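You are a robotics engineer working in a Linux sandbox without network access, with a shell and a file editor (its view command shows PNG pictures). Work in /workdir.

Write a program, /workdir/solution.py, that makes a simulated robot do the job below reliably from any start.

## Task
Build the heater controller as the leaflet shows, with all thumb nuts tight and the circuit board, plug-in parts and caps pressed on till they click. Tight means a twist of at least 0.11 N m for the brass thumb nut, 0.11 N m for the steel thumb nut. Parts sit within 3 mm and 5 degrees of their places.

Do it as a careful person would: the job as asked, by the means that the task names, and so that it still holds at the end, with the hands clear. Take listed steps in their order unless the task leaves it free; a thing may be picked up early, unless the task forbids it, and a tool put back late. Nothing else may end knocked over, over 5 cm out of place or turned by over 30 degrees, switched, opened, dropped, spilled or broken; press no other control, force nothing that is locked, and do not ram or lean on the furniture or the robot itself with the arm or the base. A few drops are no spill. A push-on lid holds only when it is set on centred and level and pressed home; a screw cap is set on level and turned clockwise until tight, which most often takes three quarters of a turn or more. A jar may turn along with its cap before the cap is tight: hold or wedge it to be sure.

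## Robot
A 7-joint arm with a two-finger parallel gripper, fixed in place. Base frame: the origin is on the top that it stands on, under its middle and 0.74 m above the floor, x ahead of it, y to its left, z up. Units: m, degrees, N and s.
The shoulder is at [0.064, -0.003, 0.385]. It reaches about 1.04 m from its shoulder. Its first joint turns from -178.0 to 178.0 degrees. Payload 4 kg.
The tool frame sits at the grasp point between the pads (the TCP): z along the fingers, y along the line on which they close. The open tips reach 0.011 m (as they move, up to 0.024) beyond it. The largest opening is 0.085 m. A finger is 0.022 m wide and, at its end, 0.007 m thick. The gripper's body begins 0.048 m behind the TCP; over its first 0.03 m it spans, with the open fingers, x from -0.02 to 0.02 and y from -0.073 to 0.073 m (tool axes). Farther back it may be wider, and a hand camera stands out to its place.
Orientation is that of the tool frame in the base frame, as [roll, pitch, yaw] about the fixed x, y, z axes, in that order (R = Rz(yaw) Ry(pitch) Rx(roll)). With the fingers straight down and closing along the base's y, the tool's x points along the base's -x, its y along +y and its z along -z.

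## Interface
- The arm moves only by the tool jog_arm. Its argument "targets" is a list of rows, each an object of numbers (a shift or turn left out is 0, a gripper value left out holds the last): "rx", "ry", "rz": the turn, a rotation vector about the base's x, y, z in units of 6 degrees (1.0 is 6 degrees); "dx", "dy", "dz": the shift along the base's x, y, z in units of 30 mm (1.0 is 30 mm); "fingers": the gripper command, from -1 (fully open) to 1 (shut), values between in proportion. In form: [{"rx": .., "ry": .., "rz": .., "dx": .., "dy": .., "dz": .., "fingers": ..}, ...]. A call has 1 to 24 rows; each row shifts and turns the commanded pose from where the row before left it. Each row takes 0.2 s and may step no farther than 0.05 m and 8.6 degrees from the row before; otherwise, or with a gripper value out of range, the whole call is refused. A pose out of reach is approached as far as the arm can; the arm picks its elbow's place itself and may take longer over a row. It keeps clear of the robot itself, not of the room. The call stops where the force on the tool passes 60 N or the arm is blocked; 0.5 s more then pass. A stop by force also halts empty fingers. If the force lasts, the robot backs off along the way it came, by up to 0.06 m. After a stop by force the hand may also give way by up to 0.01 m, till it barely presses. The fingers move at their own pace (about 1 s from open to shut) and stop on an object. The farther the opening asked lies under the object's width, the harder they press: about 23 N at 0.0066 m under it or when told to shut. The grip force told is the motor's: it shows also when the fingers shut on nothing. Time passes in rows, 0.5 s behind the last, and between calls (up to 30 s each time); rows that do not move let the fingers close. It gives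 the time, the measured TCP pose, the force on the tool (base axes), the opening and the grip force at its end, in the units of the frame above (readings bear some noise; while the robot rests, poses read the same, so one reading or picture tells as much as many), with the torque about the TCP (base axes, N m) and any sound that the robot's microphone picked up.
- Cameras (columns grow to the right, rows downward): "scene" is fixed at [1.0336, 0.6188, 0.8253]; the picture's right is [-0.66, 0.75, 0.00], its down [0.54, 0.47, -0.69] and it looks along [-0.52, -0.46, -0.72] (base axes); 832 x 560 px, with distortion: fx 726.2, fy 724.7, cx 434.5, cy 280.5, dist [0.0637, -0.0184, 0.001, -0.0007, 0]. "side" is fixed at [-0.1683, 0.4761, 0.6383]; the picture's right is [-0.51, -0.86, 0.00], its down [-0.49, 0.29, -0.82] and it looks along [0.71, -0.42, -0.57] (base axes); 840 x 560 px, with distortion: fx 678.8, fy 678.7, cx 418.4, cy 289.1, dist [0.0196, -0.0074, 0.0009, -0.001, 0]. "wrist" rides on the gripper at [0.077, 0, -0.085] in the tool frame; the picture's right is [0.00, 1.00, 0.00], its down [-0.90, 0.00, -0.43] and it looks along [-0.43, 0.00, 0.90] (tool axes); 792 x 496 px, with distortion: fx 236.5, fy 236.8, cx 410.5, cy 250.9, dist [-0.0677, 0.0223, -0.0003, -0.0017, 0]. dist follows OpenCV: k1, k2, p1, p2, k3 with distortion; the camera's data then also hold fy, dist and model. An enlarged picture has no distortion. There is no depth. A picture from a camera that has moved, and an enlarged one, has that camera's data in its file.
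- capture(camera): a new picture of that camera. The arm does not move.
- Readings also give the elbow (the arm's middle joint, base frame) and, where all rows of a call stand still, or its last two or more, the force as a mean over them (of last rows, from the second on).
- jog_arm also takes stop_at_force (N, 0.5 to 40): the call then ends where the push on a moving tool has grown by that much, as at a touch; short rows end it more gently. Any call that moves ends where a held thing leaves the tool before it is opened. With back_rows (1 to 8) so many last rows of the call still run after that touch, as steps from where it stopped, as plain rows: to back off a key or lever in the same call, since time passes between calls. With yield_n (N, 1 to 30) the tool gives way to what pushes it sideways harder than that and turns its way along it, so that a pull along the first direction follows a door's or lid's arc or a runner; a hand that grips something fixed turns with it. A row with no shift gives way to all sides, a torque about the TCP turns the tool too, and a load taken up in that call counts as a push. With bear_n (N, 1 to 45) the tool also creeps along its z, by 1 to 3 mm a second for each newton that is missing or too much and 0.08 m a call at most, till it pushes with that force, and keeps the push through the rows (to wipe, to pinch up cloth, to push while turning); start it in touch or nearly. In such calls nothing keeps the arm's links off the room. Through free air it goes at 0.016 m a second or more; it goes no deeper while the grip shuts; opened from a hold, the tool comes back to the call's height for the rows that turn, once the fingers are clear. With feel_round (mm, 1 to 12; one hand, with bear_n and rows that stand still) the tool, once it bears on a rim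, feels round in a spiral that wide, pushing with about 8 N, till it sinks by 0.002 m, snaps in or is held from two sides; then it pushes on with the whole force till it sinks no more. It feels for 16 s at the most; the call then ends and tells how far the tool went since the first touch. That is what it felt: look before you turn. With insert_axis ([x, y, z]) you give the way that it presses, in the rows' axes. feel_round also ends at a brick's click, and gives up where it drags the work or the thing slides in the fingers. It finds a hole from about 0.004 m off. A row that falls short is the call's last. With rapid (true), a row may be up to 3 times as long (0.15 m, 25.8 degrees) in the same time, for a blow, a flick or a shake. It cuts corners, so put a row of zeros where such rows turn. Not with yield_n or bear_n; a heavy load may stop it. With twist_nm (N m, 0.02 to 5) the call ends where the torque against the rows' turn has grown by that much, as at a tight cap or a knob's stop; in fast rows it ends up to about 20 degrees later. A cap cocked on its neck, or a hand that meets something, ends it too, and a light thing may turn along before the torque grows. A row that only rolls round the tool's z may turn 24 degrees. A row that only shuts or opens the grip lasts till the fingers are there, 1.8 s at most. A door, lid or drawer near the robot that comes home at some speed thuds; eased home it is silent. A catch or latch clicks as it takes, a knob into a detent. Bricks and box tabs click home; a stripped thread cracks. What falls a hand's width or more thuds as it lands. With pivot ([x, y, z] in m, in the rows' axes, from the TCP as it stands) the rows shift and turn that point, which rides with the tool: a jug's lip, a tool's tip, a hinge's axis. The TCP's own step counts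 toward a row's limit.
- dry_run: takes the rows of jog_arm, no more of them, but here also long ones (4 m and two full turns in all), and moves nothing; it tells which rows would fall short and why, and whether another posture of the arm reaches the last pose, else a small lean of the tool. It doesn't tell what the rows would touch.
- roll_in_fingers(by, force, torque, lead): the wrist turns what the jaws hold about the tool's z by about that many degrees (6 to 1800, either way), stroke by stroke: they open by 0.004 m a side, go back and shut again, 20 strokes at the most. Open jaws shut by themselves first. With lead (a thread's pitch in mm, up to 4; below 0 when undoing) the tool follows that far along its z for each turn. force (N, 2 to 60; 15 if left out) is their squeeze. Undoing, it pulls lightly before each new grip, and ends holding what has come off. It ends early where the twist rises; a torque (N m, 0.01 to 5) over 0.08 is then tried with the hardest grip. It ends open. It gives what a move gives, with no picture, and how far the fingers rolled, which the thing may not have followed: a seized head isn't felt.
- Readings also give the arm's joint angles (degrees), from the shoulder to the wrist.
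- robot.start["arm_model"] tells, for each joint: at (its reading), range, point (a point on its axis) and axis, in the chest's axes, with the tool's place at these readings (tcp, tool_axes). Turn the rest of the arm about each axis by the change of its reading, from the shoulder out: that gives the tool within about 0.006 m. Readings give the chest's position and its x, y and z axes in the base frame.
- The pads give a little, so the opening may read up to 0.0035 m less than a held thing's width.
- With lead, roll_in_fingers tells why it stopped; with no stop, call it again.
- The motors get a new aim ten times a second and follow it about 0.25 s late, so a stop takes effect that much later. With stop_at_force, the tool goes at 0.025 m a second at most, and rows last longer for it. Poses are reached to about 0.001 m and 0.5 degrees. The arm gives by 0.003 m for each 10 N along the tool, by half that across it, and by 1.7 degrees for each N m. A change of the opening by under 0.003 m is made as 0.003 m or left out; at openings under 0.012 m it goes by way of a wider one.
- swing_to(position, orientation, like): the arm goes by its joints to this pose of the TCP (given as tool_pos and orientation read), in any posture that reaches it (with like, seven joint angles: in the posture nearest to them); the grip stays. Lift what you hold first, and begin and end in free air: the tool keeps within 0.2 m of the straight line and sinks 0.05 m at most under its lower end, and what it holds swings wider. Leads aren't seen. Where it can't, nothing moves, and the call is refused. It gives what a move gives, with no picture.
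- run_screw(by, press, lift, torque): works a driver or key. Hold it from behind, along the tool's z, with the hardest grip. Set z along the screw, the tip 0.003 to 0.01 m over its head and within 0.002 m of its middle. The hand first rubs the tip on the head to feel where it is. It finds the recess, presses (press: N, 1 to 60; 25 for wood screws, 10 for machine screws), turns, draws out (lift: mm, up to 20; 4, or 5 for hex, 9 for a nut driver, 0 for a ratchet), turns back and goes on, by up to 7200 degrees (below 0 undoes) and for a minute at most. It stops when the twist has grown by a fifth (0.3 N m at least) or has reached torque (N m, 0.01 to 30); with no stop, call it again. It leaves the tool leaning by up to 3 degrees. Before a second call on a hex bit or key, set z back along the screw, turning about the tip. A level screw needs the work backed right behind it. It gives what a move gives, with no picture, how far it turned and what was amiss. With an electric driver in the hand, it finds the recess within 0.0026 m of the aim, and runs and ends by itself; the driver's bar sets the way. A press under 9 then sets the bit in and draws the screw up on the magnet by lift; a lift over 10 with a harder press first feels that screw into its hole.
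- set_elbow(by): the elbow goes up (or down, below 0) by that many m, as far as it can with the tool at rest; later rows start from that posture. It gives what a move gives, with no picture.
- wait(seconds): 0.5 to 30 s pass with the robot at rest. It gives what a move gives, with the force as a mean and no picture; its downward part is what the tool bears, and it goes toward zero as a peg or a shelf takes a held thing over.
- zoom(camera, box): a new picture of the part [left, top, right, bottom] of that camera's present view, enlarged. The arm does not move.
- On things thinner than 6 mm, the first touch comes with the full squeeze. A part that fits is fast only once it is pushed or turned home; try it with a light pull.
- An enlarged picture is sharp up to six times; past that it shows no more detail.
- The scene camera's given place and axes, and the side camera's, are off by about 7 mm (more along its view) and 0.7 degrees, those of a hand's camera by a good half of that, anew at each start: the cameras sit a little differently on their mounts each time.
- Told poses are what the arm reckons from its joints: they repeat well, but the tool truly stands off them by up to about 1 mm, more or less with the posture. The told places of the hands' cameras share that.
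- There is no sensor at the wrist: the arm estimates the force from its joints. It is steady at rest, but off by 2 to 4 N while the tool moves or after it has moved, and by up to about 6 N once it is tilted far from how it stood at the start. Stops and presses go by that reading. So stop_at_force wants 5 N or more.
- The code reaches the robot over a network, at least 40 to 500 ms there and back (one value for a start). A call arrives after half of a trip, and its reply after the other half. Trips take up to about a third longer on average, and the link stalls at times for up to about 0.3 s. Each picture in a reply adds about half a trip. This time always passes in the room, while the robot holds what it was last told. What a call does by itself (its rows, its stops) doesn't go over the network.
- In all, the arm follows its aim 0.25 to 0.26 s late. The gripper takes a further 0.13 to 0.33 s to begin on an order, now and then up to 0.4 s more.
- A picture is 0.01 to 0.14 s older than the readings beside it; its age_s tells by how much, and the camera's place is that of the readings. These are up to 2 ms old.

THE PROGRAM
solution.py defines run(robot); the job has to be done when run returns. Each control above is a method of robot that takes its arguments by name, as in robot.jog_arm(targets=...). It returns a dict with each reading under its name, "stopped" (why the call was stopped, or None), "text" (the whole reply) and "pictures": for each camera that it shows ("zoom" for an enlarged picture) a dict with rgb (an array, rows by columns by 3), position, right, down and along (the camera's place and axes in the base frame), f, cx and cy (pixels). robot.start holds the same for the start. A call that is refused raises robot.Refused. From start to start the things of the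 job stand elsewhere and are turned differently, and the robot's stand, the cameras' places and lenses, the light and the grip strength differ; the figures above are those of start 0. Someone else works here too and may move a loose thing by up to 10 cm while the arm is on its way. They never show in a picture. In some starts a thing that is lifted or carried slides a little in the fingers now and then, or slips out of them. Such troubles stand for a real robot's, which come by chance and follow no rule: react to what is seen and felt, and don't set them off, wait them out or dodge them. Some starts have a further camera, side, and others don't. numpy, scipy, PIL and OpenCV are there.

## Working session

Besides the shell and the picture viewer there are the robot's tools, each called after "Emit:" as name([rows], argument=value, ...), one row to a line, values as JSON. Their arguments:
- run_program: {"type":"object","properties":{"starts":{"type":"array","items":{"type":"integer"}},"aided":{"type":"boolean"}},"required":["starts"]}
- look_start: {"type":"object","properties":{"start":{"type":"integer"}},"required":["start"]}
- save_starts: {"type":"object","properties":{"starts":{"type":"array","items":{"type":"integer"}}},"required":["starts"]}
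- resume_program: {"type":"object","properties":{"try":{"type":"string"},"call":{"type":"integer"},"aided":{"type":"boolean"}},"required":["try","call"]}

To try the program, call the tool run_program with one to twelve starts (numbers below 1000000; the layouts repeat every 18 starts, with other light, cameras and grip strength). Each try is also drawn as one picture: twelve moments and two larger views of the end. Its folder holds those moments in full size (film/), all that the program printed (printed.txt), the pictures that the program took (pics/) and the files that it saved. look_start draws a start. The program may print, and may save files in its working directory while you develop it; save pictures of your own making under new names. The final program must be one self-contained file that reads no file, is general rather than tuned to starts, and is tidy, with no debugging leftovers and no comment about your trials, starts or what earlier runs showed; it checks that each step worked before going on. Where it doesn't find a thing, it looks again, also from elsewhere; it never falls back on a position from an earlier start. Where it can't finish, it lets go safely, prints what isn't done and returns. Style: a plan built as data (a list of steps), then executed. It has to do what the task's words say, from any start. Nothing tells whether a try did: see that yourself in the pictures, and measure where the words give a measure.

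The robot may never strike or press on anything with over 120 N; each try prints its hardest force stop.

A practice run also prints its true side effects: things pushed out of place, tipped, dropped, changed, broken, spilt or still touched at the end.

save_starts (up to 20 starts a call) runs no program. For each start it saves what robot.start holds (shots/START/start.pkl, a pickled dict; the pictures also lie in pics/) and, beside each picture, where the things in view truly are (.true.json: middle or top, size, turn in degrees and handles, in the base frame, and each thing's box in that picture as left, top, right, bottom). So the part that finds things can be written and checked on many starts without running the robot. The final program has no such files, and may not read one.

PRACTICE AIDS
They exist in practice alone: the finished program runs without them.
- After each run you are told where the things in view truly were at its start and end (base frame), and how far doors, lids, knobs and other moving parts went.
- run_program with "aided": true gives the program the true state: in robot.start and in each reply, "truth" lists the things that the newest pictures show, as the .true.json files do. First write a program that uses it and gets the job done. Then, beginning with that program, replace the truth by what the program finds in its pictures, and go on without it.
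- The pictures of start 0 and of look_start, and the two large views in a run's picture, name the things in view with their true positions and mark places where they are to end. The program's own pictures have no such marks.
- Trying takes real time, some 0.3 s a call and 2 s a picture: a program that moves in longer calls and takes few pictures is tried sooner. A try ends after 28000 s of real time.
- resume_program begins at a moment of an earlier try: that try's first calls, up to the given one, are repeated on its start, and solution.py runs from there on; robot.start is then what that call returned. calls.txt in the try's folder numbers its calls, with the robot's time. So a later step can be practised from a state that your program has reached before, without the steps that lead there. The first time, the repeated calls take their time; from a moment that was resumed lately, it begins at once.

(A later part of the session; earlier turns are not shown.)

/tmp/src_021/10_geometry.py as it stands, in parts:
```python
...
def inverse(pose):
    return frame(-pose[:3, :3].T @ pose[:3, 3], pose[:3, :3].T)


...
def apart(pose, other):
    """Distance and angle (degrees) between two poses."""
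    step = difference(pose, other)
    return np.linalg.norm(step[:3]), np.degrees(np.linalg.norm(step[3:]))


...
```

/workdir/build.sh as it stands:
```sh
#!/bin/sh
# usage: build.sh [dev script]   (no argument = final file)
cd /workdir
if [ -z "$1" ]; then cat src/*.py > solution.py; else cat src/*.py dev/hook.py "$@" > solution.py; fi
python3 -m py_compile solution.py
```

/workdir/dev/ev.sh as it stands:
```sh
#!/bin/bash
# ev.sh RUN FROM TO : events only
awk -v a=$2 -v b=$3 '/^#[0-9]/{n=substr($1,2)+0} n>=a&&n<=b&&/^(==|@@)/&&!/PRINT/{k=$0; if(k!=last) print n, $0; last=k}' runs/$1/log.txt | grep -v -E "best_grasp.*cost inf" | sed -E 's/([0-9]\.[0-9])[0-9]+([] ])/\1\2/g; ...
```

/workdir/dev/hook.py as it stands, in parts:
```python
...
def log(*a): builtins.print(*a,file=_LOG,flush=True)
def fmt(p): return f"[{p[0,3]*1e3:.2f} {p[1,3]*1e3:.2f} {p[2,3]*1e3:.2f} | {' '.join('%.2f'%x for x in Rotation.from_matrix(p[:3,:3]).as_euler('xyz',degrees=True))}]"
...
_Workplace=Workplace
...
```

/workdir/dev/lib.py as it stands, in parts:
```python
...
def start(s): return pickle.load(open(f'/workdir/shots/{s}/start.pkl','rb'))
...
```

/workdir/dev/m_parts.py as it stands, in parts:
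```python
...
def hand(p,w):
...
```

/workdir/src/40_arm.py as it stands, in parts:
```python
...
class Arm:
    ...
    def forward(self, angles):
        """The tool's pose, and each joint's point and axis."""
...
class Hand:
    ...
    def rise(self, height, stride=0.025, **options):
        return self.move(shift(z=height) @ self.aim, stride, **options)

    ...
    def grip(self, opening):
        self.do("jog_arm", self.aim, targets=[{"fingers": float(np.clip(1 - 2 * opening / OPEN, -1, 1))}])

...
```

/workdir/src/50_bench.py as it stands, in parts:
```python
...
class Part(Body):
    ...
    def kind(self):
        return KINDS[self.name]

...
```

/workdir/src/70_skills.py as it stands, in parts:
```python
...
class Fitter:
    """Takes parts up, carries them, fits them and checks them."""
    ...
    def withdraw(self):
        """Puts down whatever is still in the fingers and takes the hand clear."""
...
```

```bash
cd /workdir; export OMP_NUM_THREADS=1 OPENBLAS_NUM_THREADS=1; (python3 dev/t_replan.py 0 1 2 3 4 5 6 > /tmp/a.txt 2>&1 &  python3 dev/t_replan.py 7 8 9 10 11 12 13 > /tmp/b.txt 2>&1; wait); cat /tmp/a.txt /tmp/b.txt | sed -E 's/tool \[[^]]*\]//g' | cut -c1-200
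```

```text
0 018_start0 silver panel or=False lean 96 10s w 50 cost 211  -> rank 1 cost 194 place [-134.4 -45.7 76.5 | 85.2 -87.9 -85.3]  stands [131, 131, 131, 131, 133, 133]
1 018_start0 black panel or=False lean 58 21s NONE; way out [-96.0 -114.5 39.8 | 180.0 0.0 -18.8] [-6. 24. -0.] stands [127, 127, 127, 127, 127, 127, 127, 127, 130, 130, 130, 130, 130, 130, 130, 130]
2 018_start1 silver panel or=False lean 69 8s w 50 cost 269  -> rank 1 cost 199 place [-286.5 -47.1 76.4 | 91.5 -87.1 -91.3]  stands [130, 130, 130, 130, 167, 167]
3 018_start1 black panel or=True lean 1 0s w 3 cost 0  -> rank 0 cost 0 place [0.0 -60.0 -0.0 | 0.0 0.0 0.0]  stands 
4 018_start9 silver panel or=False lean 157 11s w 3 cost 198  -> rank 1 cost 160 place [-286.1 -46.1 76.1 | -92.8 87.5 87.2]  stands [132, 132, 132, 132, 200, 200]
5 018_start9 black panel or=True lean 4 0s w 3 cost 5  -> rank 0 cost 0 place [0.0 -60.0 0.0 | 0.0 0.0 0.0]  stands 
6 018_start10 silver panel or=False lean 66 5s NONE; way out [-192.3 -12.5 28.9 | -180.0 0.0 16.6] [-5. -1.  0.] stands [130, 130, 130, 130, 132, 132, 132, 132]
7 018_start10 black panel or=False lean 90 24s w 49 cost 52  -> rank 2 cost 17 place [228.4 55.6 -2.8 | 80.0 -0.0 -180.0]  stands [127, 127, 127, 127, 127, 127]
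8 018_start12 silver panel or=False lean 112 4s w 47 cost 46  -> rank 2 cost 6 place [243.4 56.7 12.6 | 110.0 -0.0 -180.0]  stands [130, 130, 130, 130, 131, 131]
9 018_start12 black panel or=False lean 76 11s w 50 cost 215  -> rank 1 cost 171 place [-335.4 -45.8 76.9 | 92.6 88.0 92.5]  stands [127, 127, 127, 127, 127, 127]
10 018_start16 silver panel or=True lean 64 4s w 47 cost 53  -> rank 2 cost 11 place [18.4 101.7 -4.3 | 70.0 -0.0 180.0]  stands [62, 62, 67, 200, 200, 200]
11 018_start16 black panel or=False lean 91 6s NONE; way out [-102.8 -95.2 31.0 | 180.0 -20.0 -7.7] [-75.   0.   0.] stands [127, 127, 127, 127, 127, 127, 127, 127, 164, 164, 164, 164, 164, 164, 164, 
12 020_start23 vent panel or=True lean 72 75s w 50 cost 239  -> rank 1 cost 187 place [-335.7 -96.5 46.5 | 80.4 -87.3 99.8]  stands [127, 127, 127, 127, 127, 127]
13 017_start8 black panel or=True lean 63 3s w 3 cost 132  -> rank 0 cost 5 place [0.2 -60.0 -0.1 | 0.0 -0.0 0.0]  stands 
```

```bash
cd /workdir; dev/ev.sh 021_start9 690 830 150 | grep -v -E "see_held" | head -40; echo; dev/ev.sh 021_start1 634 790 150 | grep -v -E "see_held" | head -40
```

```text
696 align RAISED Trouble the silver panel has slipped out
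696 @@ TROUBLE the silver panel has slipped out
702 inspect 15s False 0.2 [-4.7 62.5 -13.3 | 12.8 6.9 -1.3] lean 15 or True
711 sifted  0s 
711 sifted  1s [-87.9 -9.6 7.3 | 53.6 9.4 178.8] [-9.9 -62.7 3.1 | 93.2 -1.5 179.1] [-87.4 -12.0 -3.9 | 68.6 2.1 179.7]
719 inspect 17s True 0.8 [-87.6 -9.9 8.1 | 53.8 9.8 179.0] lean 54 or False
724 on_end 79s 131 131 131 131 200 200 200 200
724 best_grasp 148s cost 252.4 tilt 90 w 49.5 open 61.5 gcost 1.4 [25.8 18.7 24.7 | 90.0 0.0 0.0]
731 take 11s 
744 set_down 14s [-286.0 -43.3 77.2 | -48.4 -89.9 48.3]
760 inspect 16s True 0.7 [-285.6 -45.5 76.7 | -86.0 88.6 93.7] lean 90 or True
766 on_end 67s 60 64 200 200 200 200 200 200
766 best_grasp 84s cost 66.7 tilt 90 w 2.9 open 14.8 gcost 0.0 [-82.7 -0.0 24.7 | -0.0 90.0 0.0]
776 take RAISED Trouble the silver panel was not gripped
776 @@ TROUBLE the silver panel was not gripped
782 inspect 8s True 0.7 [-286.2 -48.8 76.6 | -88.4 85.9 91.2] lean 90 or True
789 on_end 66s 60 64 200 200 200 200 200 200
789 best_grasp 81s cost 68.7 tilt 90 w 2.9 open 14.8 gcost 0.0 [-82.7 0.0 24.7 | 180.0 -90.0 0.0]
794 take RAISED Trouble the silver panel is no longer where it was
794 @@ TROUBLE the silver panel is no longer where it was
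800 inspect 13s True 0.7 [-286.5 -37.9 76.7 | 88.7 85.7 -91.5] lean 90 or True
807 on_end 67s 60 64 200 200 200 200 200 200
807 best_grasp 84s cost 72.2 tilt 90 w 2.9 open 14.8 gcost 0.0 [-82.7 -0.0 24.7 | -0.0 90.0 0.0]
817 take RAISED Trouble the silver panel was not gripped
817 @@ TROUBLE the silver panel was not gripped
823 inspect 9s True 0.7 [-286.3 -37.8 76.6 | 89.1 85.7 -90.9] lean 90 or True
829 on_end 71s 60 64 200 200 200 200 200 200
829 best_grasp 87s cost 72.3 tilt 90 w 2.9 open 14.8 gcost 0.0 [-82.7 -0.0 24.7 | -0.0 90.0 0.0]

634 align RAISED Trouble the silver panel has slipped out
634 @@ TROUBLE the silver panel has slipped out
640 inspect 12s False 0.4 [0.5 62.0 -4.4 | -1.5 0.6 -0.0] lean 2 or True
649 sifted  0s 
649 sifted  1s [-84.0 30.1 37.4 | 124.8 -10.6 0.1] [-7.9 -13.1 6.0 | 92.9 0.9 -0.6] [-58.6 -6.2 30.8 | 56.5 -0.7 175.8]
657 inspect 17s True 0.7 [-84.1 29.4 37.5 | 124.6 -10.3 -0.1] lean 124 or False
662 on_end 97s 129 129 129 129 166 166 166 166
662 best_grasp 154s cost 236.9 tilt 90 w 49.5 open 61.5 gcost 6.6 [-29.1 18.0 24.7 | 90.0 0.0 15.0]
671 take 10s 
685 set_down 15s [-286.9 -43.6 77.4 | 148.5 89.9 -31.4]
700 inspect 16s True 0.7 [-287.1 -48.3 77.6 | -91.2 86.2 89.0] lean 90 or False
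706 on_end 90s 129 129 129 129 166 166 166 166
706 best_grasp 109s cost 140.7 tilt 110 w 2.9 open 14.8 gcost 0.2 [-79.8 -0.0 22.6 | 0.0 70.0 0.0]
716 take RAISED Trouble the silver panel was not gripped
716 @@ TROUBLE the silver panel was not gripped
729 inspect 16s True 0.7 [-336.6 -49.0 77.6 | 89.0 85.6 89.3] lean 90 or True
735 best_grasp 25s cost 65.5 tilt 35 w 2.9 open 14.8 gcost 2.4 [-7.6 0.0 50.5 | 180.0 -35.0 0.0]
744 take 7s 
775 align 71s seat [-0.0 59.1 0.2 | -0.0 -0.0 0.0] tool_z_at_seat 49.7
787 check 13s True 0.8 [-1.0 59.9 -1.8 | 0.1 0.0 0.1]
787 @@ DONE [-0.5 59.6 -1.9 | 0.1 0.0 0.1] 862s
```

```bash
cd /workdir; cat > dev/x_drop.py <<'E'
# drop experiment: parts are let go of on their way; the program has to recover
_RNG=[None]; _TODO={}; _PEND=[None]
def _release(f,part):
    h=f.hand; log('@@ DROP',part.name,fmt(inverse(f.place.bench.pose)@h.tool@part.pose)); h.grip(h.width+0.006); h.grip(0)
_lift=Fitter.lift
def lift(self,part):
    if _RNG[0] is None:
        p=self.hand.robot.start['pictures']['scene']
        _RNG[0]=np.random.default_rng([int(abs(x)*1e5) for x in (*p['position'],*p['along'])]+[SEED])
    rng=_RNG[0]
    if id(part) not in _TODO:
        _TODO[id(part)]=1
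        if rng.random()<RATE(part):
            if rng.random()<(0.3 if part.kind.is_panel else 0.45):
                self.hand.rise(rng.uniform(0.05 if part.kind.is_panel else 0.03,0.095),0.005); _release(self,part); return
            else: _PEND[0]=(self,part,rng.uniform(0.02,0.2))
    _lift(self,part)
Fitter.lift=lift
_swing=_Workplace.swing
def swing(self,goal,angles):
    if _PEND[0] and self.held is _PEND[0][1]:
        f,part,far=_PEND[0]; _PEND[0]=None
        s=min(0.85,far/max(apart(goal,self.hand.tool)[0],1e-3)); stop=self.hand.angles+s*(angles-self.hand.angles)
        _swing(self,self.arm.forward(stop)[0],stop); _release(f,part); return 'dropped'
    return _swing(self,goal,angles)
_Workplace.swing=swing
_fp=Fitter.fit_part
def fit_part(self,part,step):
    r=_fp(self,part,step)
    if r: return r
    self.withdraw(); _PEND[0]=None
    far=part.haunt is not None and np.abs(part.haunt/(0.095+part.shape.radius,0.065+part.shape.radius)).max()>1
    return far and (part.kind.is_panel or part.kind.is_small)
Fitter.fit_part=fit_part
E
cat > /tmp/rate.py <<'E'
SEED=2
RATE=lambda p: 0.36 if p.kind.is_panel else 0.15 if p.name=='circuit board' else 0.35 if not p.kind.is_small else 0.17
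E
./build.sh /tmp/rate.py dev/x_drop.py; cp -r src /tmp/src_022
```

```text
(no output)
```

Emit:
run_program(starts=[6,7,8,9,10,11,12,13,14,15,16,17])

```text
start 6: the simulator could not run this start; take another

start 7: the simulator could not run this start; take another

start 8: the simulator could not run this start; take another

start 9: the simulator could not run this start; take another

start 10: the simulator could not run this start; take another

start 11: the simulator could not run this start; take another

start 12: the simulator could not run this start; take another

start 13: the simulator could not run this start; take another

start 14: the simulator could not run this start; take another

start 15: the simulator could not run this start; take another

start 16: the simulator could not run this start; take another

start 17: the simulator could not run this start; take another
```

```bash
cd /workdir; ls runs | tail -14 | tr '\n' ' '; echo; for d in runs/022_*; do echo $d $(ls $d | wc -l); done | head -3; ls runs/022_start6 2>/dev/null | head; df -h /workdir /tmp | cat; du -sh runs; free -m
```

```text
021_start8 021_start9 022_start10 022_start11 022_start12 022_start13 022_start14 022_start15 022_start16 022_start17 022_start6 022_start7 022_start8 022_start9 
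runs/022_start10 31
runs/022_start11 30
runs/022_start12 30
log.txt
pics
printed.txt
s0041.pkl
solution.py
v0002.pkl
v0003.pkl
v0005.pkl
v0006.pkl
v0007.pkl
Filesystem      Size  Used Avail Use% Mounted on
/dev/vda        252G   15G   67G  18% /
/dev/vda        252G   15G   67G  18% /
13G	runs
               total        used        free      shared  buff/cache   available
Mem:            3984         384        3595          13         258        3600
Swap:              0           0           0
```

```bash
cd /workdir; for d in runs/022_*; do echo "$d $(tail -1 $d/log.txt | cut -c1-130)"; done; ls -la --time-style=full-iso runs/022_start6 | head -12; cat runs/022_start6/printed.txt | tail; dmesg 2>/dev/null | tail -5; ps aux --sort=-rss | head -5 | cut -c1-160
```

```text
runs/022_start10 #### STATE 42 begin heat sink
runs/022_start11 == sifted  1s [-254.81 12.12 -5.95 | -2.41 -0.33 0.06] [-214.70 65.29 -5.94 | -2.08 -0.28 0.08]
runs/022_start12 == sifted  2s [111.50 89.29 -6.50 | 0.29 0.93 1.63]
runs/022_start13 == sifted  1s [-234.75 -43.05 -6.11 | 1.77 0.10 -0.01] [-5.67 -67.49 -6.24 | -2.00 0.61 -0.21] [40.14 -119.32 -6.55 | -2.55 -0.77 
runs/022_start14 == sifted  1s [-235.20 -42.91 -7.62 | 2.29 0.21 -0.00] [40.91 -115.58 -6.25 | -0.96 -0.79 0.25] [-7.69 -65.86 -6.54 | 0.29 2.54 0.
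runs/022_start15 #### STATE 43 begin heat sink
runs/022_start16 #### STATE 41 begin heat sink
runs/022_start17 == sifted  12s [273.36 157.28 -7.26 | 1.54 -0.24 166.12] [328.71 155.57 0.32 | -11.69 -8.32 -2.07]
runs/022_start6 #### STATE 41 begin heat sink
runs/022_start7 == sifted  1s [-215.39 63.95 -5.99 | -1.82 -0.48 0.13] [-255.35 10.73 -6.07 | -2.11 0.26 0.14]
runs/022_start8 == sifted  89s [237.97 -34.72 1.38 | -0.16 -0.07 -0.01] [426.96 50.38 -8.20 | 3.95 8.55 -87.17]
runs/022_start9 == sifted  87s [-200.25 140.09 1.09 | -0.10 -0.08 -0.12]
total 336
drwxr-xr-x  4 agent agent   4096 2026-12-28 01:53:15.040029145 +0000 .
drwxr-xr-x 93 agent agent   4096 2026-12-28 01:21:44.131960034 +0000 ..
drwxr-xr-x  2 agent agent   4096 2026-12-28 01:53:15.046194420 +0000 .link
-rw-r--r--  1 agent agent   4182 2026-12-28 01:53:15.045561410 +0000 log.txt
drwxr-xr-x  2 agent agent   4096 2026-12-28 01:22:34.312850226 +0000 pics
-rw-r--r--  1 agent agent      0 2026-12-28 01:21:25.367959348 +0000 printed.txt
-rw-r--r--  1 agent agent  79541 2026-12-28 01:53:15.045561410 +0000 s0041.pkl
-rw-r--r--  1 agent agent 130821 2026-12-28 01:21:25.017320656 +0000 solution.py
-rw-r--r--  1 agent agent    959 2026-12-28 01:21:29.085041324 +0000 v0002.pkl
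-rw-r--r--  1 agent agent    959 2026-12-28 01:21:30.051758746 +0000 v0003.pkl
-rw-r--r--  1 agent agent    800 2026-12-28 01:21:34.715959690 +0000 v0005.pkl
USER       PID %CPU %MEM    VSZ   RSS TTY      STAT START   TIME COMMAND
root         1  0.6  0.3  67464 14516 ?        S<Ll Dec27   3:58 /process_api --firecracker-init --addr 0.0.0.0:2024 --max-ws-buffer-size 32768 --block-local-co
agent    25693  0.0  0.1   7112  4232 ?        R    01:53   0:00 ps aux --sort=-rss
agent      444  0.0  0.0   6120  3604 ?        Ss   Dec27   0:00 bash /dev/fd/3
```

```bash
cd /workdir; rm -rf runs/022_*/pics
```

```text
(no output)
```

Emit:
run_program(starts=[10,11,12,13,14,15,16,17])

```text
start 10: the program ran to its end; ended at 5179 s after 1943 calls; force stops 0; side effects: none; picture: runs/023_start10/film.png
truly, at the start (base frame, m): gold heat sink middle [0.801, -0.372, 0.017], turned -90.0 degrees; white relay middle [0.674, -0.354, 0.021], turned -174.0 degrees; silver socket panel middle [0.273, -0.133, 0.036], turned 135.0 degrees; black mains panel middle [0.232, -0.174, 0.036], turned 135.0 degrees; teal vent panel middle [0.363, -0.071, 0.036], turned 135.0 degrees; teal vent panel middle [0.297, -0.081, 0.036], turned 135.0 degrees; black controller lid middle [0.612, -0.463, 0.027], turned 135.0 degrees; brass thumb nut middle [0.507, -0.166, 0.017], turned 9.0 degrees; brass thumb nut middle [0.51, -0.019, 0.008], turned -43.0 degrees; green circuit board middle [0.426, -0.03, 0.024], turned 135.0 degrees; red fuse middle [0.714, -0.296, 0.018], turned 129.0 degrees; blue timer module middle [0.602, -0.271, 0.018], turned -145.0 degrees; yellow capacitor middle [0.628, -0.307, 0.018], turned -125.0 degrees; purple sensor module middle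 [0.574, -0.195, 0.018], turned -25.0 degrees; steel thumb nut middle [0.196, -0.204, 0.017], turned -84.0 degrees; steel thumb nut middle [0.26, 0.003, 0.017], turned 90.0 degrees
truly, at the end (base frame, m): gold heat sink middle [0.505, -0.305, 0.024], turned -45.0 degrees; white relay middle [0.504, -0.306, 0.04], turned 135.0 degrees; silver socket panel middle [0.513, -0.226, 0.043], turned 135.0 degrees; black mains panel middle [0.425, -0.314, 0.043], turned 135.0 degrees; teal vent panel middle [0.533, -0.334, 0.043], turned -135.0 degrees; teal vent panel middle [0.405, -0.206, 0.043], turned 45.0 degrees; black controller lid middle [0.469, -0.271, 0.076], turned 135.0 degrees; brass thumb nut middle [0.521, -0.288, 0.056], turned -24.0 degrees; brass thumb nut middle [0.487, -0.322, 0.056], turned 98.0 degrees; green circuit board middle [0.433, -0.263, 0.031], turned 135.0 degrees; red fuse middle [0.456, -0.285, 0.042], turned -45.0 degrees; blue timer module middle [0.441, -0.271, 0.042], turned -45.0 degrees; yellow capacitor middle [0.426, -0.256, 0.042], turned -45.0 degrees; purple sensor module middle [0.411, -0.241, 0.042], turned 135.0 degrees; steel thumb nut middle [0.364, -0.249, 0.076], turned -129.0 degrees; steel thumb nut middle [0.573, -0.291, 0.076], turned -138.0 degrees
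seated 18 troubles 15

start 11: the program ran to its end; ended at 3100 s after 1244 calls; force stops 0; side effects: cc nut0 on the floor; picture: runs/023_start11/film.png
truly, at the start (base frame, m): gold heat sink middle [0.547, -0.188, 0.015], turned -38.0 degrees; white relay middle [0.605, -0.089, 0.021], turned 68.0 degrees; silver socket panel middle [0.399, 0.413, 0.036], turned 90.0 degrees; black mains panel middle [0.341, 0.413, 0.036], turned 90.0 degrees; teal vent panel middle [0.506, 0.393, 0.036], turned 90.0 degrees; teal vent panel middle [0.453, 0.433, 0.036], turned 90.0 degrees; black controller lid middle [0.405, -0.06, 0.027], turned 90.0 degrees; brass thumb nut middle [0.652, 0.261, 0.008], turned -93.0 degrees; brass thumb nut middle [0.476, 0.521, 0.017], turned 17.0 degrees; green circuit board middle [0.58, 0.378, 0.024], turned 90.0 degrees; red fuse middle [0.654, 0.398, 0.009], turned 0.0 degrees; blue timer module middle [0.535, -0.029, 0.018], turned -142.0 degrees; yellow capacitor middle [0.637, 0.106, 0.018], turned 6.0 degrees; purple sensor module middle [0.543, 0.036, 0.018], turned -179.0 degrees; steel thumb nut middle [0.53, 0.247, 0.017], turned -178.0 degrees; steel thumb nut middle [0.282, 0.441, 0.017], turned 143.0 degrees
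truly, at the end (base frame, m): gold heat sink middle [0.44, 0.128, 0.024], turned 90.0 degrees; white relay middle [0.44, 0.128, 0.04], turned 90.0 degrees; silver socket panel middle [0.401, 0.413, 0.036], turned 90.0 degrees; black mains panel middle [0.339, 0.413, 0.036], turned 90.0 degrees; teal vent panel middle [0.506, 0.393, 0.036], turned 90.0 degrees; teal vent panel middle [0.453, 0.433, 0.036], turned 90.0 degrees; black controller lid middle [0.405, -0.06, 0.027], turned 90.0 degrees; brass thumb nut middle [0.603, 0.126, -0.732], turned -19.0 degrees; brass thumb nut middle [0.464, 0.128, 0.056], turned 163.0 degrees; green circuit board middle [0.592, -0.14, 0.016], turned 60.0 degrees; red fuse middle [0.654, 0.398, 0.009], turned 0.0 degrees; blue timer module middle [0.535, -0.029, 0.018], turned -142.0 degrees; yellow capacitor middle [0.637, 0.106, 0.018], turned 6.0 degrees; purple sensor module middle [0.543, 0.036, 0.018], turned -179.0 degrees; steel thumb nut middle [0.53, 0.247, 0.017], turned -178.0 degrees; steel thumb nut middle [0.282, 0.441, 0.017], turned 143.0 degrees
seated 3 troubles 11

start 12: the program ran to its end; ended at 2582 s after 1031 calls; force stops 0; side effects: none; picture: runs/023_start12/film.png
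truly, at the start (base frame, m): gold heat sink middle [0.847, 0.295, 0.017], turned 55.0 degrees; white relay middle [0.753, 0.233, 0.021], turned -10.0 degrees; silver socket panel middle [0.287, 0.099, 0.036], turned -180.0 degrees; black mains panel middle [0.287, 0.041, 0.036], turned -180.0 degrees; teal vent panel middle [0.307, 0.206, 0.036], turned -180.0 degrees; teal vent panel middle [0.267, 0.153, 0.036], turned -180.0 degrees; black controller lid middle [0.76, 0.105, 0.027], turned -180.0 degrees; brass thumb nut middle [0.396, 0.2, 0.017], turned 137.0 degrees; brass thumb nut middle [0.251, 0.24, 0.017], turned 126.0 degrees; green circuit board middle [0.322, 0.28, 0.024], turned -180.0 degrees; red fuse middle [0.563, 0.244, 0.018], turned 113.0 degrees; blue timer module middle [0.713, 0.323, 0.018], turned -98.0 degrees; yellow capacitor middle [0.665, 0.328, 0.018], turned -14.0 degrees; purple sensor module middle [0.48, 0.257, 0.018], turned -105.0 degrees; steel thumb nut middle [0.552, 0.303, 0.017], turned 32.0 degrees; steel thumb nut middle [0.37, 0.15, 0.017], turned -158.0 degrees
truly, at the end (base frame, m): gold heat sink middle [0.572, 0.14, 0.024], turned 0.0 degrees; white relay middle [0.573, 0.139, 0.04], turned 180.0 degrees; silver socket panel middle [0.523, 0.202, 0.043], turned 180.0 degrees; black mains panel middle [0.522, 0.078, 0.043], turned 180.0 degrees; teal vent panel middle [0.613, 0.14, 0.043], turned 90.0 degrees; teal vent panel middle [0.432, 0.14, 0.043], turned -90.0 degrees; black controller lid middle [0.522, 0.139, 0.076], turned 180.0 degrees; brass thumb nut middle [0.572, 0.116, 0.056], turned 56.0 degrees; brass thumb nut middle [0.573, 0.164, 0.056], turned 16.0 degrees; green circuit board middle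 [0.492, 0.12, 0.031], turned 180.0 degrees; red fuse middle [0.524, 0.12, 0.042], turned 0.0 degrees; blue timer module middle [0.503, 0.12, 0.042], turned 179.0 degrees; yellow capacitor middle [0.482, 0.12, 0.042], turned -180.0 degrees; purple sensor module middle [0.461, 0.12, 0.042], turned 180.0 degrees; steel thumb nut middle [0.612, 0.199, 0.076], turned 5.0 degrees; steel thumb nut middle [0.433, 0.081, 0.076], turned -5.0 degrees
seated 18 troubles 4

start 13: the program ran to its end; ended at 4138 s after 1429 calls; force stops 1, the hardest at 60 N; side effects: none; picture: runs/023_start13/film.png
truly, at the start (base frame, m): gold heat sink middle [0.864, 0.281, 0.017], turned 57.0 degrees; white relay middle [0.668, 0.226, 0.021], turned -92.0 degrees; silver socket panel middle [0.287, 0.099, 0.036], turned -180.0 degrees; black mains panel middle [0.287, 0.041, 0.036], turned -180.0 degrees; teal vent panel middle [0.307, 0.206, 0.036], turned -180.0 degrees; teal vent panel middle [0.267, 0.153, 0.036], turned -180.0 degrees; black controller lid middle [0.76, 0.105, 0.027], turned -180.0 degrees; brass thumb nut middle [0.148, 0.139, 0.008], turned -100.0 degrees; brass thumb nut middle [0.204, 0.2, 0.017], turned -91.0 degrees; green circuit board middle [0.322, 0.28, 0.024], turned -180.0 degrees; red fuse middle [0.507, 0.296, 0.018], turned 101.0 degrees; blue timer module middle [0.652, 0.352, 0.007], turned 81.0 degrees; yellow capacitor middle [0.556, 0.32, 0.018], turned -166.0 degrees; purple sensor module middle [0.715, 0.316, 0.018], turned 90.0 degrees; steel thumb nut middle [0.429, 0.242, 0.017], turned -60.0 degrees; steel thumb nut middle [0.271, -0.006, 0.017], turned -132.0 degrees
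truly, at the end (base frame, m): gold heat sink middle [0.572, 0.141, 0.024], turned 0.0 degrees; white relay middle [0.573, 0.141, 0.04], turned -180.0 degrees; silver socket panel middle [0.522, 0.203, 0.043], turned -180.0 degrees; black mains panel middle [0.522, 0.078, 0.043], turned -180.0 degrees; teal vent panel middle [0.613, 0.141, 0.043], turned -90.0 degrees; teal vent panel middle [0.432, 0.14, 0.043], turned -90.0 degrees; black controller lid middle [0.522, 0.141, 0.076], turned -180.0 degrees; brass thumb nut middle [0.572, 0.117, 0.056], turned -83.0 degrees; brass thumb nut middle [0.572, 0.165, 0.056], turned 114.0 degrees; green circuit board middle [0.492, 0.12, 0.031], turned -180.0 degrees; red fuse middle [0.524, 0.12, 0.042], turned 180.0 degrees; blue timer module middle [0.503, 0.12, 0.042], turned 0.0 degrees; yellow capacitor middle [0.482, 0.12, 0.042], turned -180.0 degrees; purple sensor module middle [0.461, 0.12, 0.042], turned -180.0 degrees; steel thumb nut middle [0.611, 0.2, 0.076], turned -127.0 degrees; steel thumb nut middle [0.433, 0.081, 0.076], turned -66.0 degrees
seated 18 troubles 7

start 14: the program ran to its end; ended at 3588 s after 1277 calls; force stops 0; side effects: none; picture: runs/023_start14/film.png
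truly, at the start (base frame, m): gold heat sink middle [0.802, -0.435, 0.017], turned 52.0 degrees; white relay middle [0.67, -0.346, 0.021], turned -89.0 degrees; silver socket panel middle [0.273, -0.133, 0.036], turned 135.0 degrees; black mains panel middle [0.232, -0.174, 0.036], turned 135.0 degrees; teal vent panel middle [0.363, -0.071, 0.036], turned 135.0 degrees; teal vent panel middle [0.297, -0.081, 0.036], turned 135.0 degrees; black controller lid middle [0.612, -0.463, 0.027], turned 135.0 degrees; brass thumb nut middle [0.279, 0.014, 0.017], turned 47.0 degrees; brass thumb nut middle [0.367, 0.015, 0.017], turned 28.0 degrees; green circuit board middle [0.426, -0.03, 0.024], turned 135.0 degrees; red fuse middle [0.604, -0.149, 0.018], turned 177.0 degrees; blue timer module middle [0.435, -0.121, 0.018], turned 46.0 degrees; yellow capacitor middle [0.611, -0.301, 0.018], turned -69.0 degrees; purple sensor module middle [0.488, -0.069, 0.018], turned -115.0 degrees; steel thumb nut middle [0.533, -0.086, 0.017], turned 85.0 degrees; steel thumb nut middle [0.4, -0.156, 0.017], turned 10.0 degrees
truly, at the end (base frame, m): gold heat sink middle [0.503, -0.305, 0.024], turned 135.0 degrees; white relay middle [0.502, -0.305, 0.04], turned 135.0 degrees; silver socket panel middle [0.511, -0.225, 0.043], turned 135.0 degrees; black mains panel middle [0.423, -0.314, 0.043], turned 135.0 degrees; teal vent panel middle [0.531, -0.333, 0.043], turned -135.0 degrees; teal vent panel middle [0.404, -0.206, 0.043], turned 45.0 degrees; black controller lid middle [0.467, -0.27, 0.076], turned 135.0 degrees; brass thumb nut middle [0.486, -0.322, 0.056], turned -69.0 degrees; brass thumb nut middle [0.52, -0.288, 0.056], turned -160.0 degrees; green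 circuit board middle [0.432, -0.263, 0.031], turned 135.0 degrees; red fuse middle [0.454, -0.285, 0.042], turned -44.0 degrees; blue timer module middle [0.439, -0.27, 0.042], turned 135.0 degrees; yellow capacitor middle [0.424, -0.255, 0.042], turned 135.0 degrees; purple sensor module middle [0.409, -0.241, 0.042], turned -44.0 degrees; steel thumb nut middle [0.362, -0.249, 0.076], turned -177.0 degrees; steel thumb nut middle [0.572, -0.291, 0.076], turned -50.0 degrees
seated 18 troubles 9

start 15: the program ran to its end; ended at 4606 s after 1858 calls; force stops 0; side effects: none; picture: runs/023_start15/film.png
truly, at the start (base frame, m): gold heat sink middle [0.839, 0.299, 0.017], turned 49.0 degrees; white relay middle [0.621, 0.335, 0.021], turned 78.0 degrees; silver socket panel middle [0.287, 0.099, 0.036], turned -180.0 degrees; black mains panel middle [0.287, 0.041, 0.036], turned -180.0 degrees; teal vent panel middle [0.307, 0.206, 0.036], turned -180.0 degrees; teal vent panel middle [0.267, 0.153, 0.036], turned -180.0 degrees; black controller lid middle [0.76, 0.105, 0.027], turned -180.0 degrees; brass thumb nut middle [0.428, 0.235, 0.017], turned -21.0 degrees; brass thumb nut middle [0.174, 0.305, 0.017], turned 55.0 degrees; green circuit board middle [0.322, 0.28, 0.024], turned -180.0 degrees; red fuse middle [0.515, 0.044, 0.018], turned 161.0 degrees; blue timer module middle [0.744, 0.304, 0.018], turned -152.0 degrees; yellow capacitor middle [0.492, 0.248, 0.018], turned -91.0 degrees; purple sensor module middle [0.693, 0.323, 0.018], turned 106.0 degrees; steel thumb nut middle [0.178, 0.066, 0.017], turned -153.0 degrees; steel thumb nut middle [0.135, 0.171, 0.006], turned -130.0 degrees
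truly, at the end (base frame, m): gold heat sink middle [0.573, 0.14, 0.024], turned 0.0 degrees; white relay middle [0.573, 0.14, 0.04], turned 180.0 degrees; silver socket panel middle [0.522, 0.203, 0.043], turned 180.0 degrees; black mains panel middle [0.477, 0.05, 0.013], turned 180.0 degrees; teal vent panel middle [0.307, 0.205, 0.036], turned 180.0 degrees; teal vent panel middle [0.267, 0.152, 0.036], turned 180.0 degrees; black controller lid middle [0.76, 0.105, 0.027], turned 180.0 degrees; brass thumb nut middle [0.572, 0.164, 0.056], turned 59.0 degrees; brass thumb nut middle [0.572, 0.116, 0.056], turned -73.0 degrees; green circuit board middle [0.492, 0.12, 0.031], turned -180.0 degrees; red fuse middle [0.524, 0.12, 0.042], turned 0.0 degrees; blue timer module middle [0.503, 0.12, 0.042], turned 0.0 degrees; yellow capacitor middle [0.482, 0.12, 0.042], turned 0.0 degrees; purple sensor module middle [0.461, 0.12, 0.042], turned -180.0 degrees; steel thumb nut middle [0.178, 0.066, 0.017], turned -153.0 degrees; steel thumb nut middle [0.135, 0.171, 0.006], turned -130.0 degrees
seated 10 troubles 12

start 16: the program ran to its end; ended at 3503 s after 1348 calls; force stops 0; side effects: none; picture: runs/023_start16/film.png
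truly, at the start (base frame, m): gold heat sink middle [0.924, 0.136, 0.017], turned 127.0 degrees; white relay middle [0.823, 0.155, 0.021], turned 114.0 degrees; silver socket panel middle [0.337, -0.001, 0.036], turned -180.0 degrees; black mains panel middle [0.337, -0.059, 0.036], turned -180.0 degrees; teal vent panel middle [0.357, 0.106, 0.036], turned -180.0 degrees; teal vent panel middle [0.317, 0.053, 0.036], turned -180.0 degrees; black controller lid middle [0.81, 0.005, 0.027], turned -180.0 degrees; brass thumb nut middle [0.507, 0.168, 0.017], turned 157.0 degrees; brass thumb nut middle [0.239, 0.253, 0.008], turned 4.0 degrees; green circuit board middle [0.372, 0.18, 0.024], turned -180.0 degrees; red fuse middle [0.408, 0.049, 0.018], turned 14.0 degrees; blue timer module middle [0.665, 0.225, 0.018], turned 4.0 degrees; yellow capacitor middle [0.278, 0.12, 0.018], turned 116.0 degrees; purple sensor module middle [0.67, 0.142, 0.018], turned 74.0 degrees; steel thumb nut middle [0.233, -0.033, 0.017], turned -24.0 degrees; steel thumb nut middle [0.556, 0.147, 0.017], turned 77.0 degrees
truly, at the end (base frame, m): gold heat sink middle [0.623, 0.04, 0.024], turned -180.0 degrees; white relay middle [0.623, 0.04, 0.04], turned 0.0 degrees; silver socket panel middle [0.572, 0.103, 0.043], turned -180.0 degrees; black mains panel middle [0.573, -0.022, 0.043], turned -180.0 degrees; teal vent panel middle [0.663, 0.04, 0.043], turned -90.0 degrees; teal vent panel middle [0.482, 0.04, 0.043], turned -90.0 degrees; black controller lid middle [0.573, 0.041, 0.076], turned -180.0 degrees; brass thumb nut middle [0.622, 0.064, 0.056], turned -151.0 degrees; brass thumb nut middle [0.622, 0.016, 0.056], turned -41.0 degrees; green circuit board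 middle [0.542, 0.02, 0.031], turned -180.0 degrees; red fuse middle [0.574, 0.02, 0.042], turned 180.0 degrees; blue timer module middle [0.553, 0.02, 0.042], turned 0.0 degrees; yellow capacitor middle [0.532, 0.02, 0.042], turned 180.0 degrees; purple sensor module middle [0.511, 0.02, 0.042], turned 180.0 degrees; steel thumb nut middle [0.483, -0.019, 0.076], turned -68.0 degrees; steel thumb nut middle [0.661, 0.099, 0.076], turned -88.0 degrees
seated 18 troubles 8

start 17: the program ran to its end; ended at 3152 s after 1280 calls; force stops 0; side effects: none; picture: runs/023_start17/film.png
truly, at the start (base frame, m): gold heat sink middle [0.846, 0.147, 0.017], turned 166.0 degrees; white relay middle [0.754, 0.1, 0.021], turned 135.0 degrees; silver socket panel middle [0.337, -0.051, 0.036], turned -180.0 degrees; black mains panel middle [0.337, -0.109, 0.036], turned -180.0 degrees; teal vent panel middle [0.357, 0.056, 0.036], turned -180.0 degrees; teal vent panel middle [0.317, 0.003, 0.036], turned -180.0 degrees; black controller lid middle [0.81, -0.045, 0.027], turned -180.0 degrees; brass thumb nut middle [0.451, -0.013, 0.017], turned 93.0 degrees; brass thumb nut middle [0.45, 0.049, 0.017], turned -68.0 degrees; green circuit board middle [0.372, 0.13, 0.024], turned -180.0 degrees; red fuse middle [0.284, 0.156, 0.018], turned -83.0 degrees; blue timer module middle [0.704, 0.173, 0.018], turned 158.0 degrees; yellow capacitor middle [0.497, 0.084, 0.018], turned -76.0 degrees; purple sensor module middle [0.636, 0.08, 0.018], turned -28.0 degrees; steel thumb nut middle [0.584, 0.089, 0.017], turned -112.0 degrees; steel thumb nut middle [0.321, -0.142, 0.017], turned -73.0 degrees
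truly, at the end (base frame, m): gold heat sink middle [0.623, -0.01, 0.024], turned 0.0 degrees; white relay middle [0.623, -0.01, 0.04], turned 0.0 degrees; silver socket panel middle [0.572, 0.052, 0.043], turned -180.0 degrees; black mains panel middle [0.572, -0.072, 0.043], turned -180.0 degrees; teal vent panel middle [0.663, -0.01, 0.043], turned -90.0 degrees; teal vent panel middle [0.483, -0.011, 0.043], turned 90.0 degrees; black controller lid middle [0.572, -0.011, 0.076], turned -180.0 degrees; brass thumb nut middle [0.622, 0.014, 0.056], turned -125.0 degrees; brass thumb nut middle [0.622, -0.034, 0.056], turned -29.0 degrees; green circuit board middle [0.542, -0.03, 0.031], turned -180.0 degrees; red fuse middle [0.574, -0.03, 0.042], turned -179.0 degrees; blue timer module middle [0.553, -0.03, 0.042], turned -180.0 degrees; yellow capacitor middle [0.532, -0.03, 0.042], turned -179.0 degrees; purple sensor module middle [0.511, -0.03, 0.042], turned -180.0 degrees; steel thumb nut middle [0.661, 0.049, 0.076], turned 153.0 degrees; steel thumb nut middle [0.484, -0.07, 0.076], turned -144.0 degrees
seated 18 troubles 8
```

```bash
cd /workdir; for d in runs/023_*; do echo "-- $d: $(grep -c '@@ DONE' $d/log.txt) done, $(grep -o '^#[0-9]* t=[0-9/]*' $d/log.txt | tail -1)"; awk '/^#[0-9]/{n=$1} /@@ (TROUBLE|FAILED|CRASH|DROP)/{print "  " n, substr($0,4,150)} /^== drag/{print "  " n, $0} /^(Traceback|[A-Za-z]*Error)/{print "  " substr($0,1,200)}' $d/log.txt | grep -v -E "stopped on its way \(None|has slipped out" | sed -E 's/\|.*\]/]/; s/\.[0-9]+//g; s/TROUBLE ([a-z]+ [a-z]+|lid|relay) the \1/T \1/' | cut -c1-110; done
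```

```text
-- runs/023_start10: 18 done, #1943 t=5179/3703
  #56 DROP heat sink [307 163 73 ]
  #109 DROP relay [203 70 163 ]
  #561 TROUBLE purple plug the arm was stopped on its way (the held thing left the tool; the commanded pose is
  #710 DROP black panel [-156 -92 83 ]
  #860 TROUBLE black panel the arm was stopped on its way (the held thing left the tool; the commanded pose is
  #909 TROUBLE black panel the arm was stopped on its way (stopped in row 4: the held thing left the tool; the
  #981 TROUBLE black panel there is no clear way for the arm
  #1037 TROUBLE black panel there is no clear way for the arm
  #1038 TROUBLE black panel there is no clear way for the arm
  #1093 TROUBLE black panel there is no clear way for the arm
  #1094 TROUBLE black panel there is no clear way for the arm
  #1342 DROP vent panel [-150 73 98 ]
  #1517 DROP vent panel [-200 18 84 ]
  #1665 DROP lid [237 -34 33 ]
  #1904 DROP orange cap [-131 18 61 ]
-- runs/023_start11: 3 done, #1244 t=3100/2407
  #57 DROP heat sink [253 121 132 ]
  #264 DROP brass nut [-61 210 91 ]
  #486 T brass nut is no longer where it was
  #596 T brass nut was not found
  #685 T brass nut was not found
  #789 T brass nut was not gripped
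  #884 T brass nut was not found
  #968 T brass nut was not found
  #1052 T brass nut was not found
  #1146 T brass nut was not found
  #1241 T brass nut was not found
  #1242 FAILED brass nut None 1720s
-- runs/023_start12: 18 done, #1031 t=2582/2088
  #399 T blue plug is no longer where it was
  #574 DROP purple plug [-44 106 54 ]
-- runs/023_start13: 18 done, #1429 t=4138/3122
  #97 DROP relay [146 76 112 ]
  #764 DROP vent panel [-178 73 92 ]
  #855 TROUBLE vent panel the arm was stopped on its way (the arm was blocked (forearm on something outside); 
  #858 TROUBLE vent panel the arm was stopped on its way (the force on the tool passed its limit at 60 N (the 
  #861 TROUBLE vent panel the arm was stopped on its way (the arm was blocked; the commanded pose is now the m
  #1086 DROP lid [162 -7 93 ]
  #1303 DROP orange cap [-53 70 100 ]
-- runs/023_start14: 18 done, #1277 t=3587/2558
  #131 TROUBLE brass nut the arm was stopped on its way (the held thing left the tool; the commanded pose is n
  #586 DROP silver panel [-127 -7 124 ]
  #876 DROP steel nut [-6 21 132 ]
  #905 T steel nut was not gripped
  #918 T steel nut was not gripped
  #931 T steel nut was not gripped
  #944 T steel nut was not gripped
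  #957 T steel nut was not gripped
  #970 T steel nut was not gripped
-- runs/023_start15: 10 done, #1858 t=4606/4242
  #58 DROP heat sink [316 158 68 ]
  #205 DROP brass nut [-275 150 92 ]
  #746 DROP black panel [-53 -70 86 ]
  #788 == drag black panel 11s 
  #814 == drag black panel 10s 
  #840 == drag black panel 10s 
  #867 == drag black panel 9s 
  #867 TROUBLE black panel there is no way to take the black panel
  #895 == drag black panel 10s 
  #921 == drag black panel 9s 
  #948 == drag black panel 8s 
  #975 == drag black panel 10s 
  #975 TROUBLE black panel there is no way to take the black panel
  #1002 == drag black panel 7s 
  #1029 == drag black panel 7s 
  #1055 == drag black panel 8s 
  #1082 == drag black panel 9s 
  #1082 TROUBLE black panel there is no way to take the black panel
  #1109 == drag black panel 14s 
  #1135 == drag black panel 10s 
  #1214 == drag black panel 12s 
  #1240 == drag black panel 10s 
  #1240 TROUBLE black panel there is no way to take the black panel
  #1267 == drag black panel 12s 
  #1294 == drag black panel 12s 
  #1321 == drag black panel 12s 
  #1347 == drag black panel 13s 
  #1347 TROUBLE black panel there is no way to take the black panel
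  #1376 == drag black panel 12s 
  #1404 == drag black panel 11s 
  #1471 == drag black panel 10s 
  #1533 == drag black panel 10s 
  #1533 TROUBLE black panel there is no way to take the black panel
  #1560 == drag black panel 9s 
  #1586 == drag black panel 9s 
  #1612 == drag black panel 7s 
  #1639 == drag black panel 9s 
  #1639 TROUBLE black panel there is no way to take the black panel
  #1667 == drag black panel 10s 
  #1694 == drag black panel 9s 
  #1720 == drag black panel 9s 
  #1747 == drag black panel 10s 
  #1747 TROUBLE black panel there is no way to take the black panel
  #1775 == drag black panel 9s 
  #1802 == drag black panel 10s 
  #1828 == drag black panel 9s 
  #1855 == drag black panel 10s 
  #1855 TROUBLE black panel there is no way to take the black panel
  #1856 FAILED black panel [-48 -64 -1 ] 2878s
-- runs/023_start16: 18 done, #1348 t=3503/3072
  #118 DROP relay [198 73 158 ]
  #325 TROUBLE red plug the arm was stopped on its way (the held thing left the tool; the commanded pose is no
  #475 DROP yellow plug [-298 91 93 ]
  #595 TROUBLE purple plug the arm was stopped on its way (the held thing left the tool; the commanded pose is
  #824 DROP vent panel [-187 3 82 ]
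  #876 T vent panel was not gripped
  #910 T vent panel was not gripped
  #960 T vent panel was not gripped
-- runs/023_start17: 18 done, #1280 t=3152/2469
  #175 DROP brass nut [-121 59 76 ]
  #214 TROUBLE brass nut the arm was stopped on its way (the held thing left the tool; the commanded pose is n
  #327 T brass nut was not gripped
  #953 DROP lid [160 -16 91 ]
  #1096 T steel nut was not gripped
```

```bash
cd /workdir; dev/ev.sh 023_start11 225 800 150 | grep -v -E "see_held|sifted +[0-9]+s $" | head -60; grep -n "STATE" runs/023_start11/log.txt | head
```

```text
234 align brass nut 15s seat [50.2 23.6 32.8 | -0.0 0.0 -89.9] tool_z_at_seat 60.9
249 check brass nut 8s True 0.8 [50.0 24.0 32.4 | 0.0 -0.0 -90.0]
249 @@ DONE brass nut [50.2 23.8 32.4 | 0.0 -0.0 -90.0] 194s
255 inspect brass nut 6s True 0.8 [-82.9 206.6 -8.7 | 91.0 84.5 177.6] lean 90 or True
255 best_grasp brass nut 1s cost 27.4 tilt 90 w 18.0 open 30.0 gcost 1.1 [-19.9 0.0 8.8 | 180.0 -90.0 0.0]
261 take brass nut 5s 
264 @@ DROP brass nut [-61.1 210.7 91.5 | 83.8 84.8 173.7]
266 set_down brass nut RAISED Trouble the arm was stopped on its way (None)
266 @@ TROUBLE brass nut the arm was stopped on its way (None)
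272 inspect brass nut 6s False 0.2 [-80.8 197.7 -10.2 | 86.2 -8.2 -179.6] lean 86 or True
298 sifted  0s [-211.3 140.2 20.0 | 178.5 82.8 178.2] [80.6 52.9 60.4 | -81.4 89.4 100.1] [56.3 -28.5 21.3 | 4.6 89.6 -85.1]
303 inspect brass nut 9s True 0.5 [-206.1 140.1 12.3 | -124.2 -70.5 122.6] lean 101 or True
308 inspect brass nut 8s False 0.3 [87.0 55.6 58.9 | -2.4 85.7 102.7] lean 86 or True
313 inspect brass nut 9s False 0.6 [49.7 -28.5 6.6 | 91.0 17.3 -0.3] lean 91 or True
318 inspect brass nut 12s False 0.7 [50.7 24.0 32.7 | -0.1 -1.6 17.4] lean 2 or True
342 sifted  0s [50.9 23.4 40.2 | -16.3 9.6 91.1] [59.2 184.9 16.3 | -0.0 88.9 35.1]
348 inspect brass nut 9s False 0.8 [50.2 23.7 33.0 | -0.5 0.1 92.9] lean 1 or True
353 inspect brass nut 9s False 0.6 [67.6 196.7 -5.9 | 6.7 -7.1 72.9] lean 10 or True
353 best_grasp brass nut 1s cost 20.1 tilt 95 w 18.0 open 30.0 gcost 0.2 [19.1 -5.1 5.2 | -0.0 85.0 165.0]
359 take brass nut 9s 
368 set_down brass nut 9s [315.1 151.9 2.7 | -89.8 -75.0 59.8]
373 inspect brass nut 7s False 0.4 [312.0 154.6 2.3 | 139.7 87.4 -71.0] lean 92 or True
382 sifted  0s [312.2 154.1 1.7 | -177.6 83.6 -27.2] [57.5 27.1 41.8 | -2.4 -1.5 89.9] [44.0 44.0 17.6 | 0.5 74.6 -89.2]
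387 inspect brass nut 6s False 0.4 [312.0 154.6 2.6 | 176.8 86.7 -33.7] lean 93 or True
392 inspect brass nut 8s False 0.7 [50.2 24.0 32.7 | 0.2 -0.2 27.1] lean 0 or True
397 inspect brass nut 11s False 0.5 [55.6 27.0 7.6 | 87.0 -8.0 -177.6] lean 87 or True
403 inspect brass nut 7s False 0.2 [432.6 -54.6 -12.3 | -2.0 76.7 -179.8] lean 77 or True
421 sifted  0s [311.5 154.3 0.8 | 2.8 88.8 152.9] [80.5 52.9 60.3 | -159.6 89.1 23.7] [57.8 -28.2 42.2 | 5.2 89.3 -83.7]
427 inspect brass nut 10s False 0.4 [312.1 154.6 2.1 | -177.3 87.3 -27.9] lean 93 or True
432 inspect brass nut 8s False 0.3 [86.7 56.5 65.2 | -115.1 19.4 10.7] lean 114 or True
437 inspect brass nut 11s False 0.4 [52.5 -26.8 47.0 | 33.4 47.3 -44.7] lean 56 or True
442 inspect brass nut 9s True 0.6 [49.4 -28.8 19.2 | 90.1 -9.9 2.3] lean 90 or True
466 sifted  0s [304.5 159.5 1.5 | 173.1 87.0 143.3] [-182.2 128.9 4.7 | 179.8 87.4 178.2] [53.9 32.9 23.9 | -177.2 80.2 -87.2]
472 inspect brass nut 10s False 0.4 [312.3 154.8 2.0 | 152.2 87.1 -58.0] lean 93 or True
477 inspect brass nut 11s False 0.6 [-182.7 129.0 -0.5 | 93.1 -27.1 88.7] lean 93 or True
482 inspect brass nut 11s False 0.5 [60.4 32.9 8.7 | -124.3 -78.0 -67.6] lean 97 or True
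482 best_grasp brass nut 5s cost 55.3 tilt 90 w 18.0 open 25.0 gcost 7.9 [-0.0 19.9 13.3 | 90.0 90.0 0.0]
486 take brass nut RAISED Trouble the brass nut is no longer where it was
486 @@ TROUBLE brass nut the brass nut is no longer where it was
492 inspect brass nut 11s False 0.6 [43.1 -28.5 8.2 | -179.3 85.8 91.1] lean 94 or True
501 sifted  0s [44.8 -23.2 46.8 | 11.8 85.1 -77.3] [59.2 -39.4 38.7 | -175.0 79.4 -85.1] [52.8 20.9 42.7 | 3.7 7.1 90.5]
506 inspect brass nut 8s False 0.3 [50.1 -42.1 44.0 | 128.8 -52.3 146.4] lean 113 or True
511 inspect brass nut 9s False 0.4 [52.4 -27.1 46.9 | 29.8 48.0 -44.5] lean 55 or True
516 inspect brass nut 8s False 0.7 [50.4 23.8 32.7 | -0.5 -0.3 104.6] lean 1 or True
534 sifted  0s [311.4 154.6 0.1 | 0.6 87.9 150.6] [56.1 -28.2 20.4 | 11.9 89.5 -77.9] [42.6 -42.0 42.1 | 2.9 88.2 92.5]
540 inspect brass nut 8s False 0.4 [313.3 155.2 0.2 | -171.5 87.0 -21.2] lean 93 or True
545 inspect brass nut 8s False 0.6 [43.1 -31.5 6.6 | 131.7 86.8 132.7] lean 92 or True
550 inspect brass nut 8s False 0.3 [50.7 -33.3 38.7 | 11.0 -55.7 62.2] lean 56 or True
555 inspect brass nut 7s False 0.3 [55.4 53.6 56.1 | -65.3 32.4 -65.2] lean 69 or True
579 sifted  0s [-182.0 128.8 4.9 | -177.3 86.9 -179.8] [312.4 154.9 2.0 | -179.5 84.9 -29.7] [54.4 31.3 14.8 | 172.3 79.5 -96.9]
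585 inspect brass nut 10s False 0.5 [-182.6 129.1 -2.5 | 69.9 -67.6 108.0] lean 82 or True
590 inspect brass nut 7s False 0.4 [312.3 154.7 2.1 | -92.3 -8.6 59.7] lean 92 or True
596 inspect brass nut 13s False 0.5 [59.8 33.4 8.7 | -134.4 -76.5 -56.5] lean 99 or True
596 @@ TROUBLE brass nut the brass nut was not found
606 sifted  0s [52.1 -24.4 39.7 | 3.5 81.2 -85.9] [45.2 -23.2 48.9 | 4.6 82.9 -84.3]
611 inspect brass nut 8s False 0.4 [53.2 -32.0 36.7 | 28.3 48.2 -46.6] lean 54 or True
616 inspect brass nut 7s False 0.3 [50.2 -32.3 37.5 | 18.8 -52.5 60.4] lean 55 or True
634 sifted  0s [311.6 154.6 0.7 | -10.4 88.9 139.5] [56.0 -28.3 19.8 | 6.2 89.6 -83.3] [51.1 -27.6 49.0 | -155.7 89.6 114.7]
640 inspect brass nut 8s False 0.4 [312.2 154.8 2.1 | 167.7 87.0 -42.9] lean 93 or True
645 inspect brass nut 9s False 0.6 [57.1 -31.6 5.9 | -26.1 80.8 154.6] lean 82 or True
79:#### STATE 42 begin heat sink
248:#### STATE 172 begin relay
298:#### STATE 205 begin brass nut
359:#### STATE 249 begin brass nut
```

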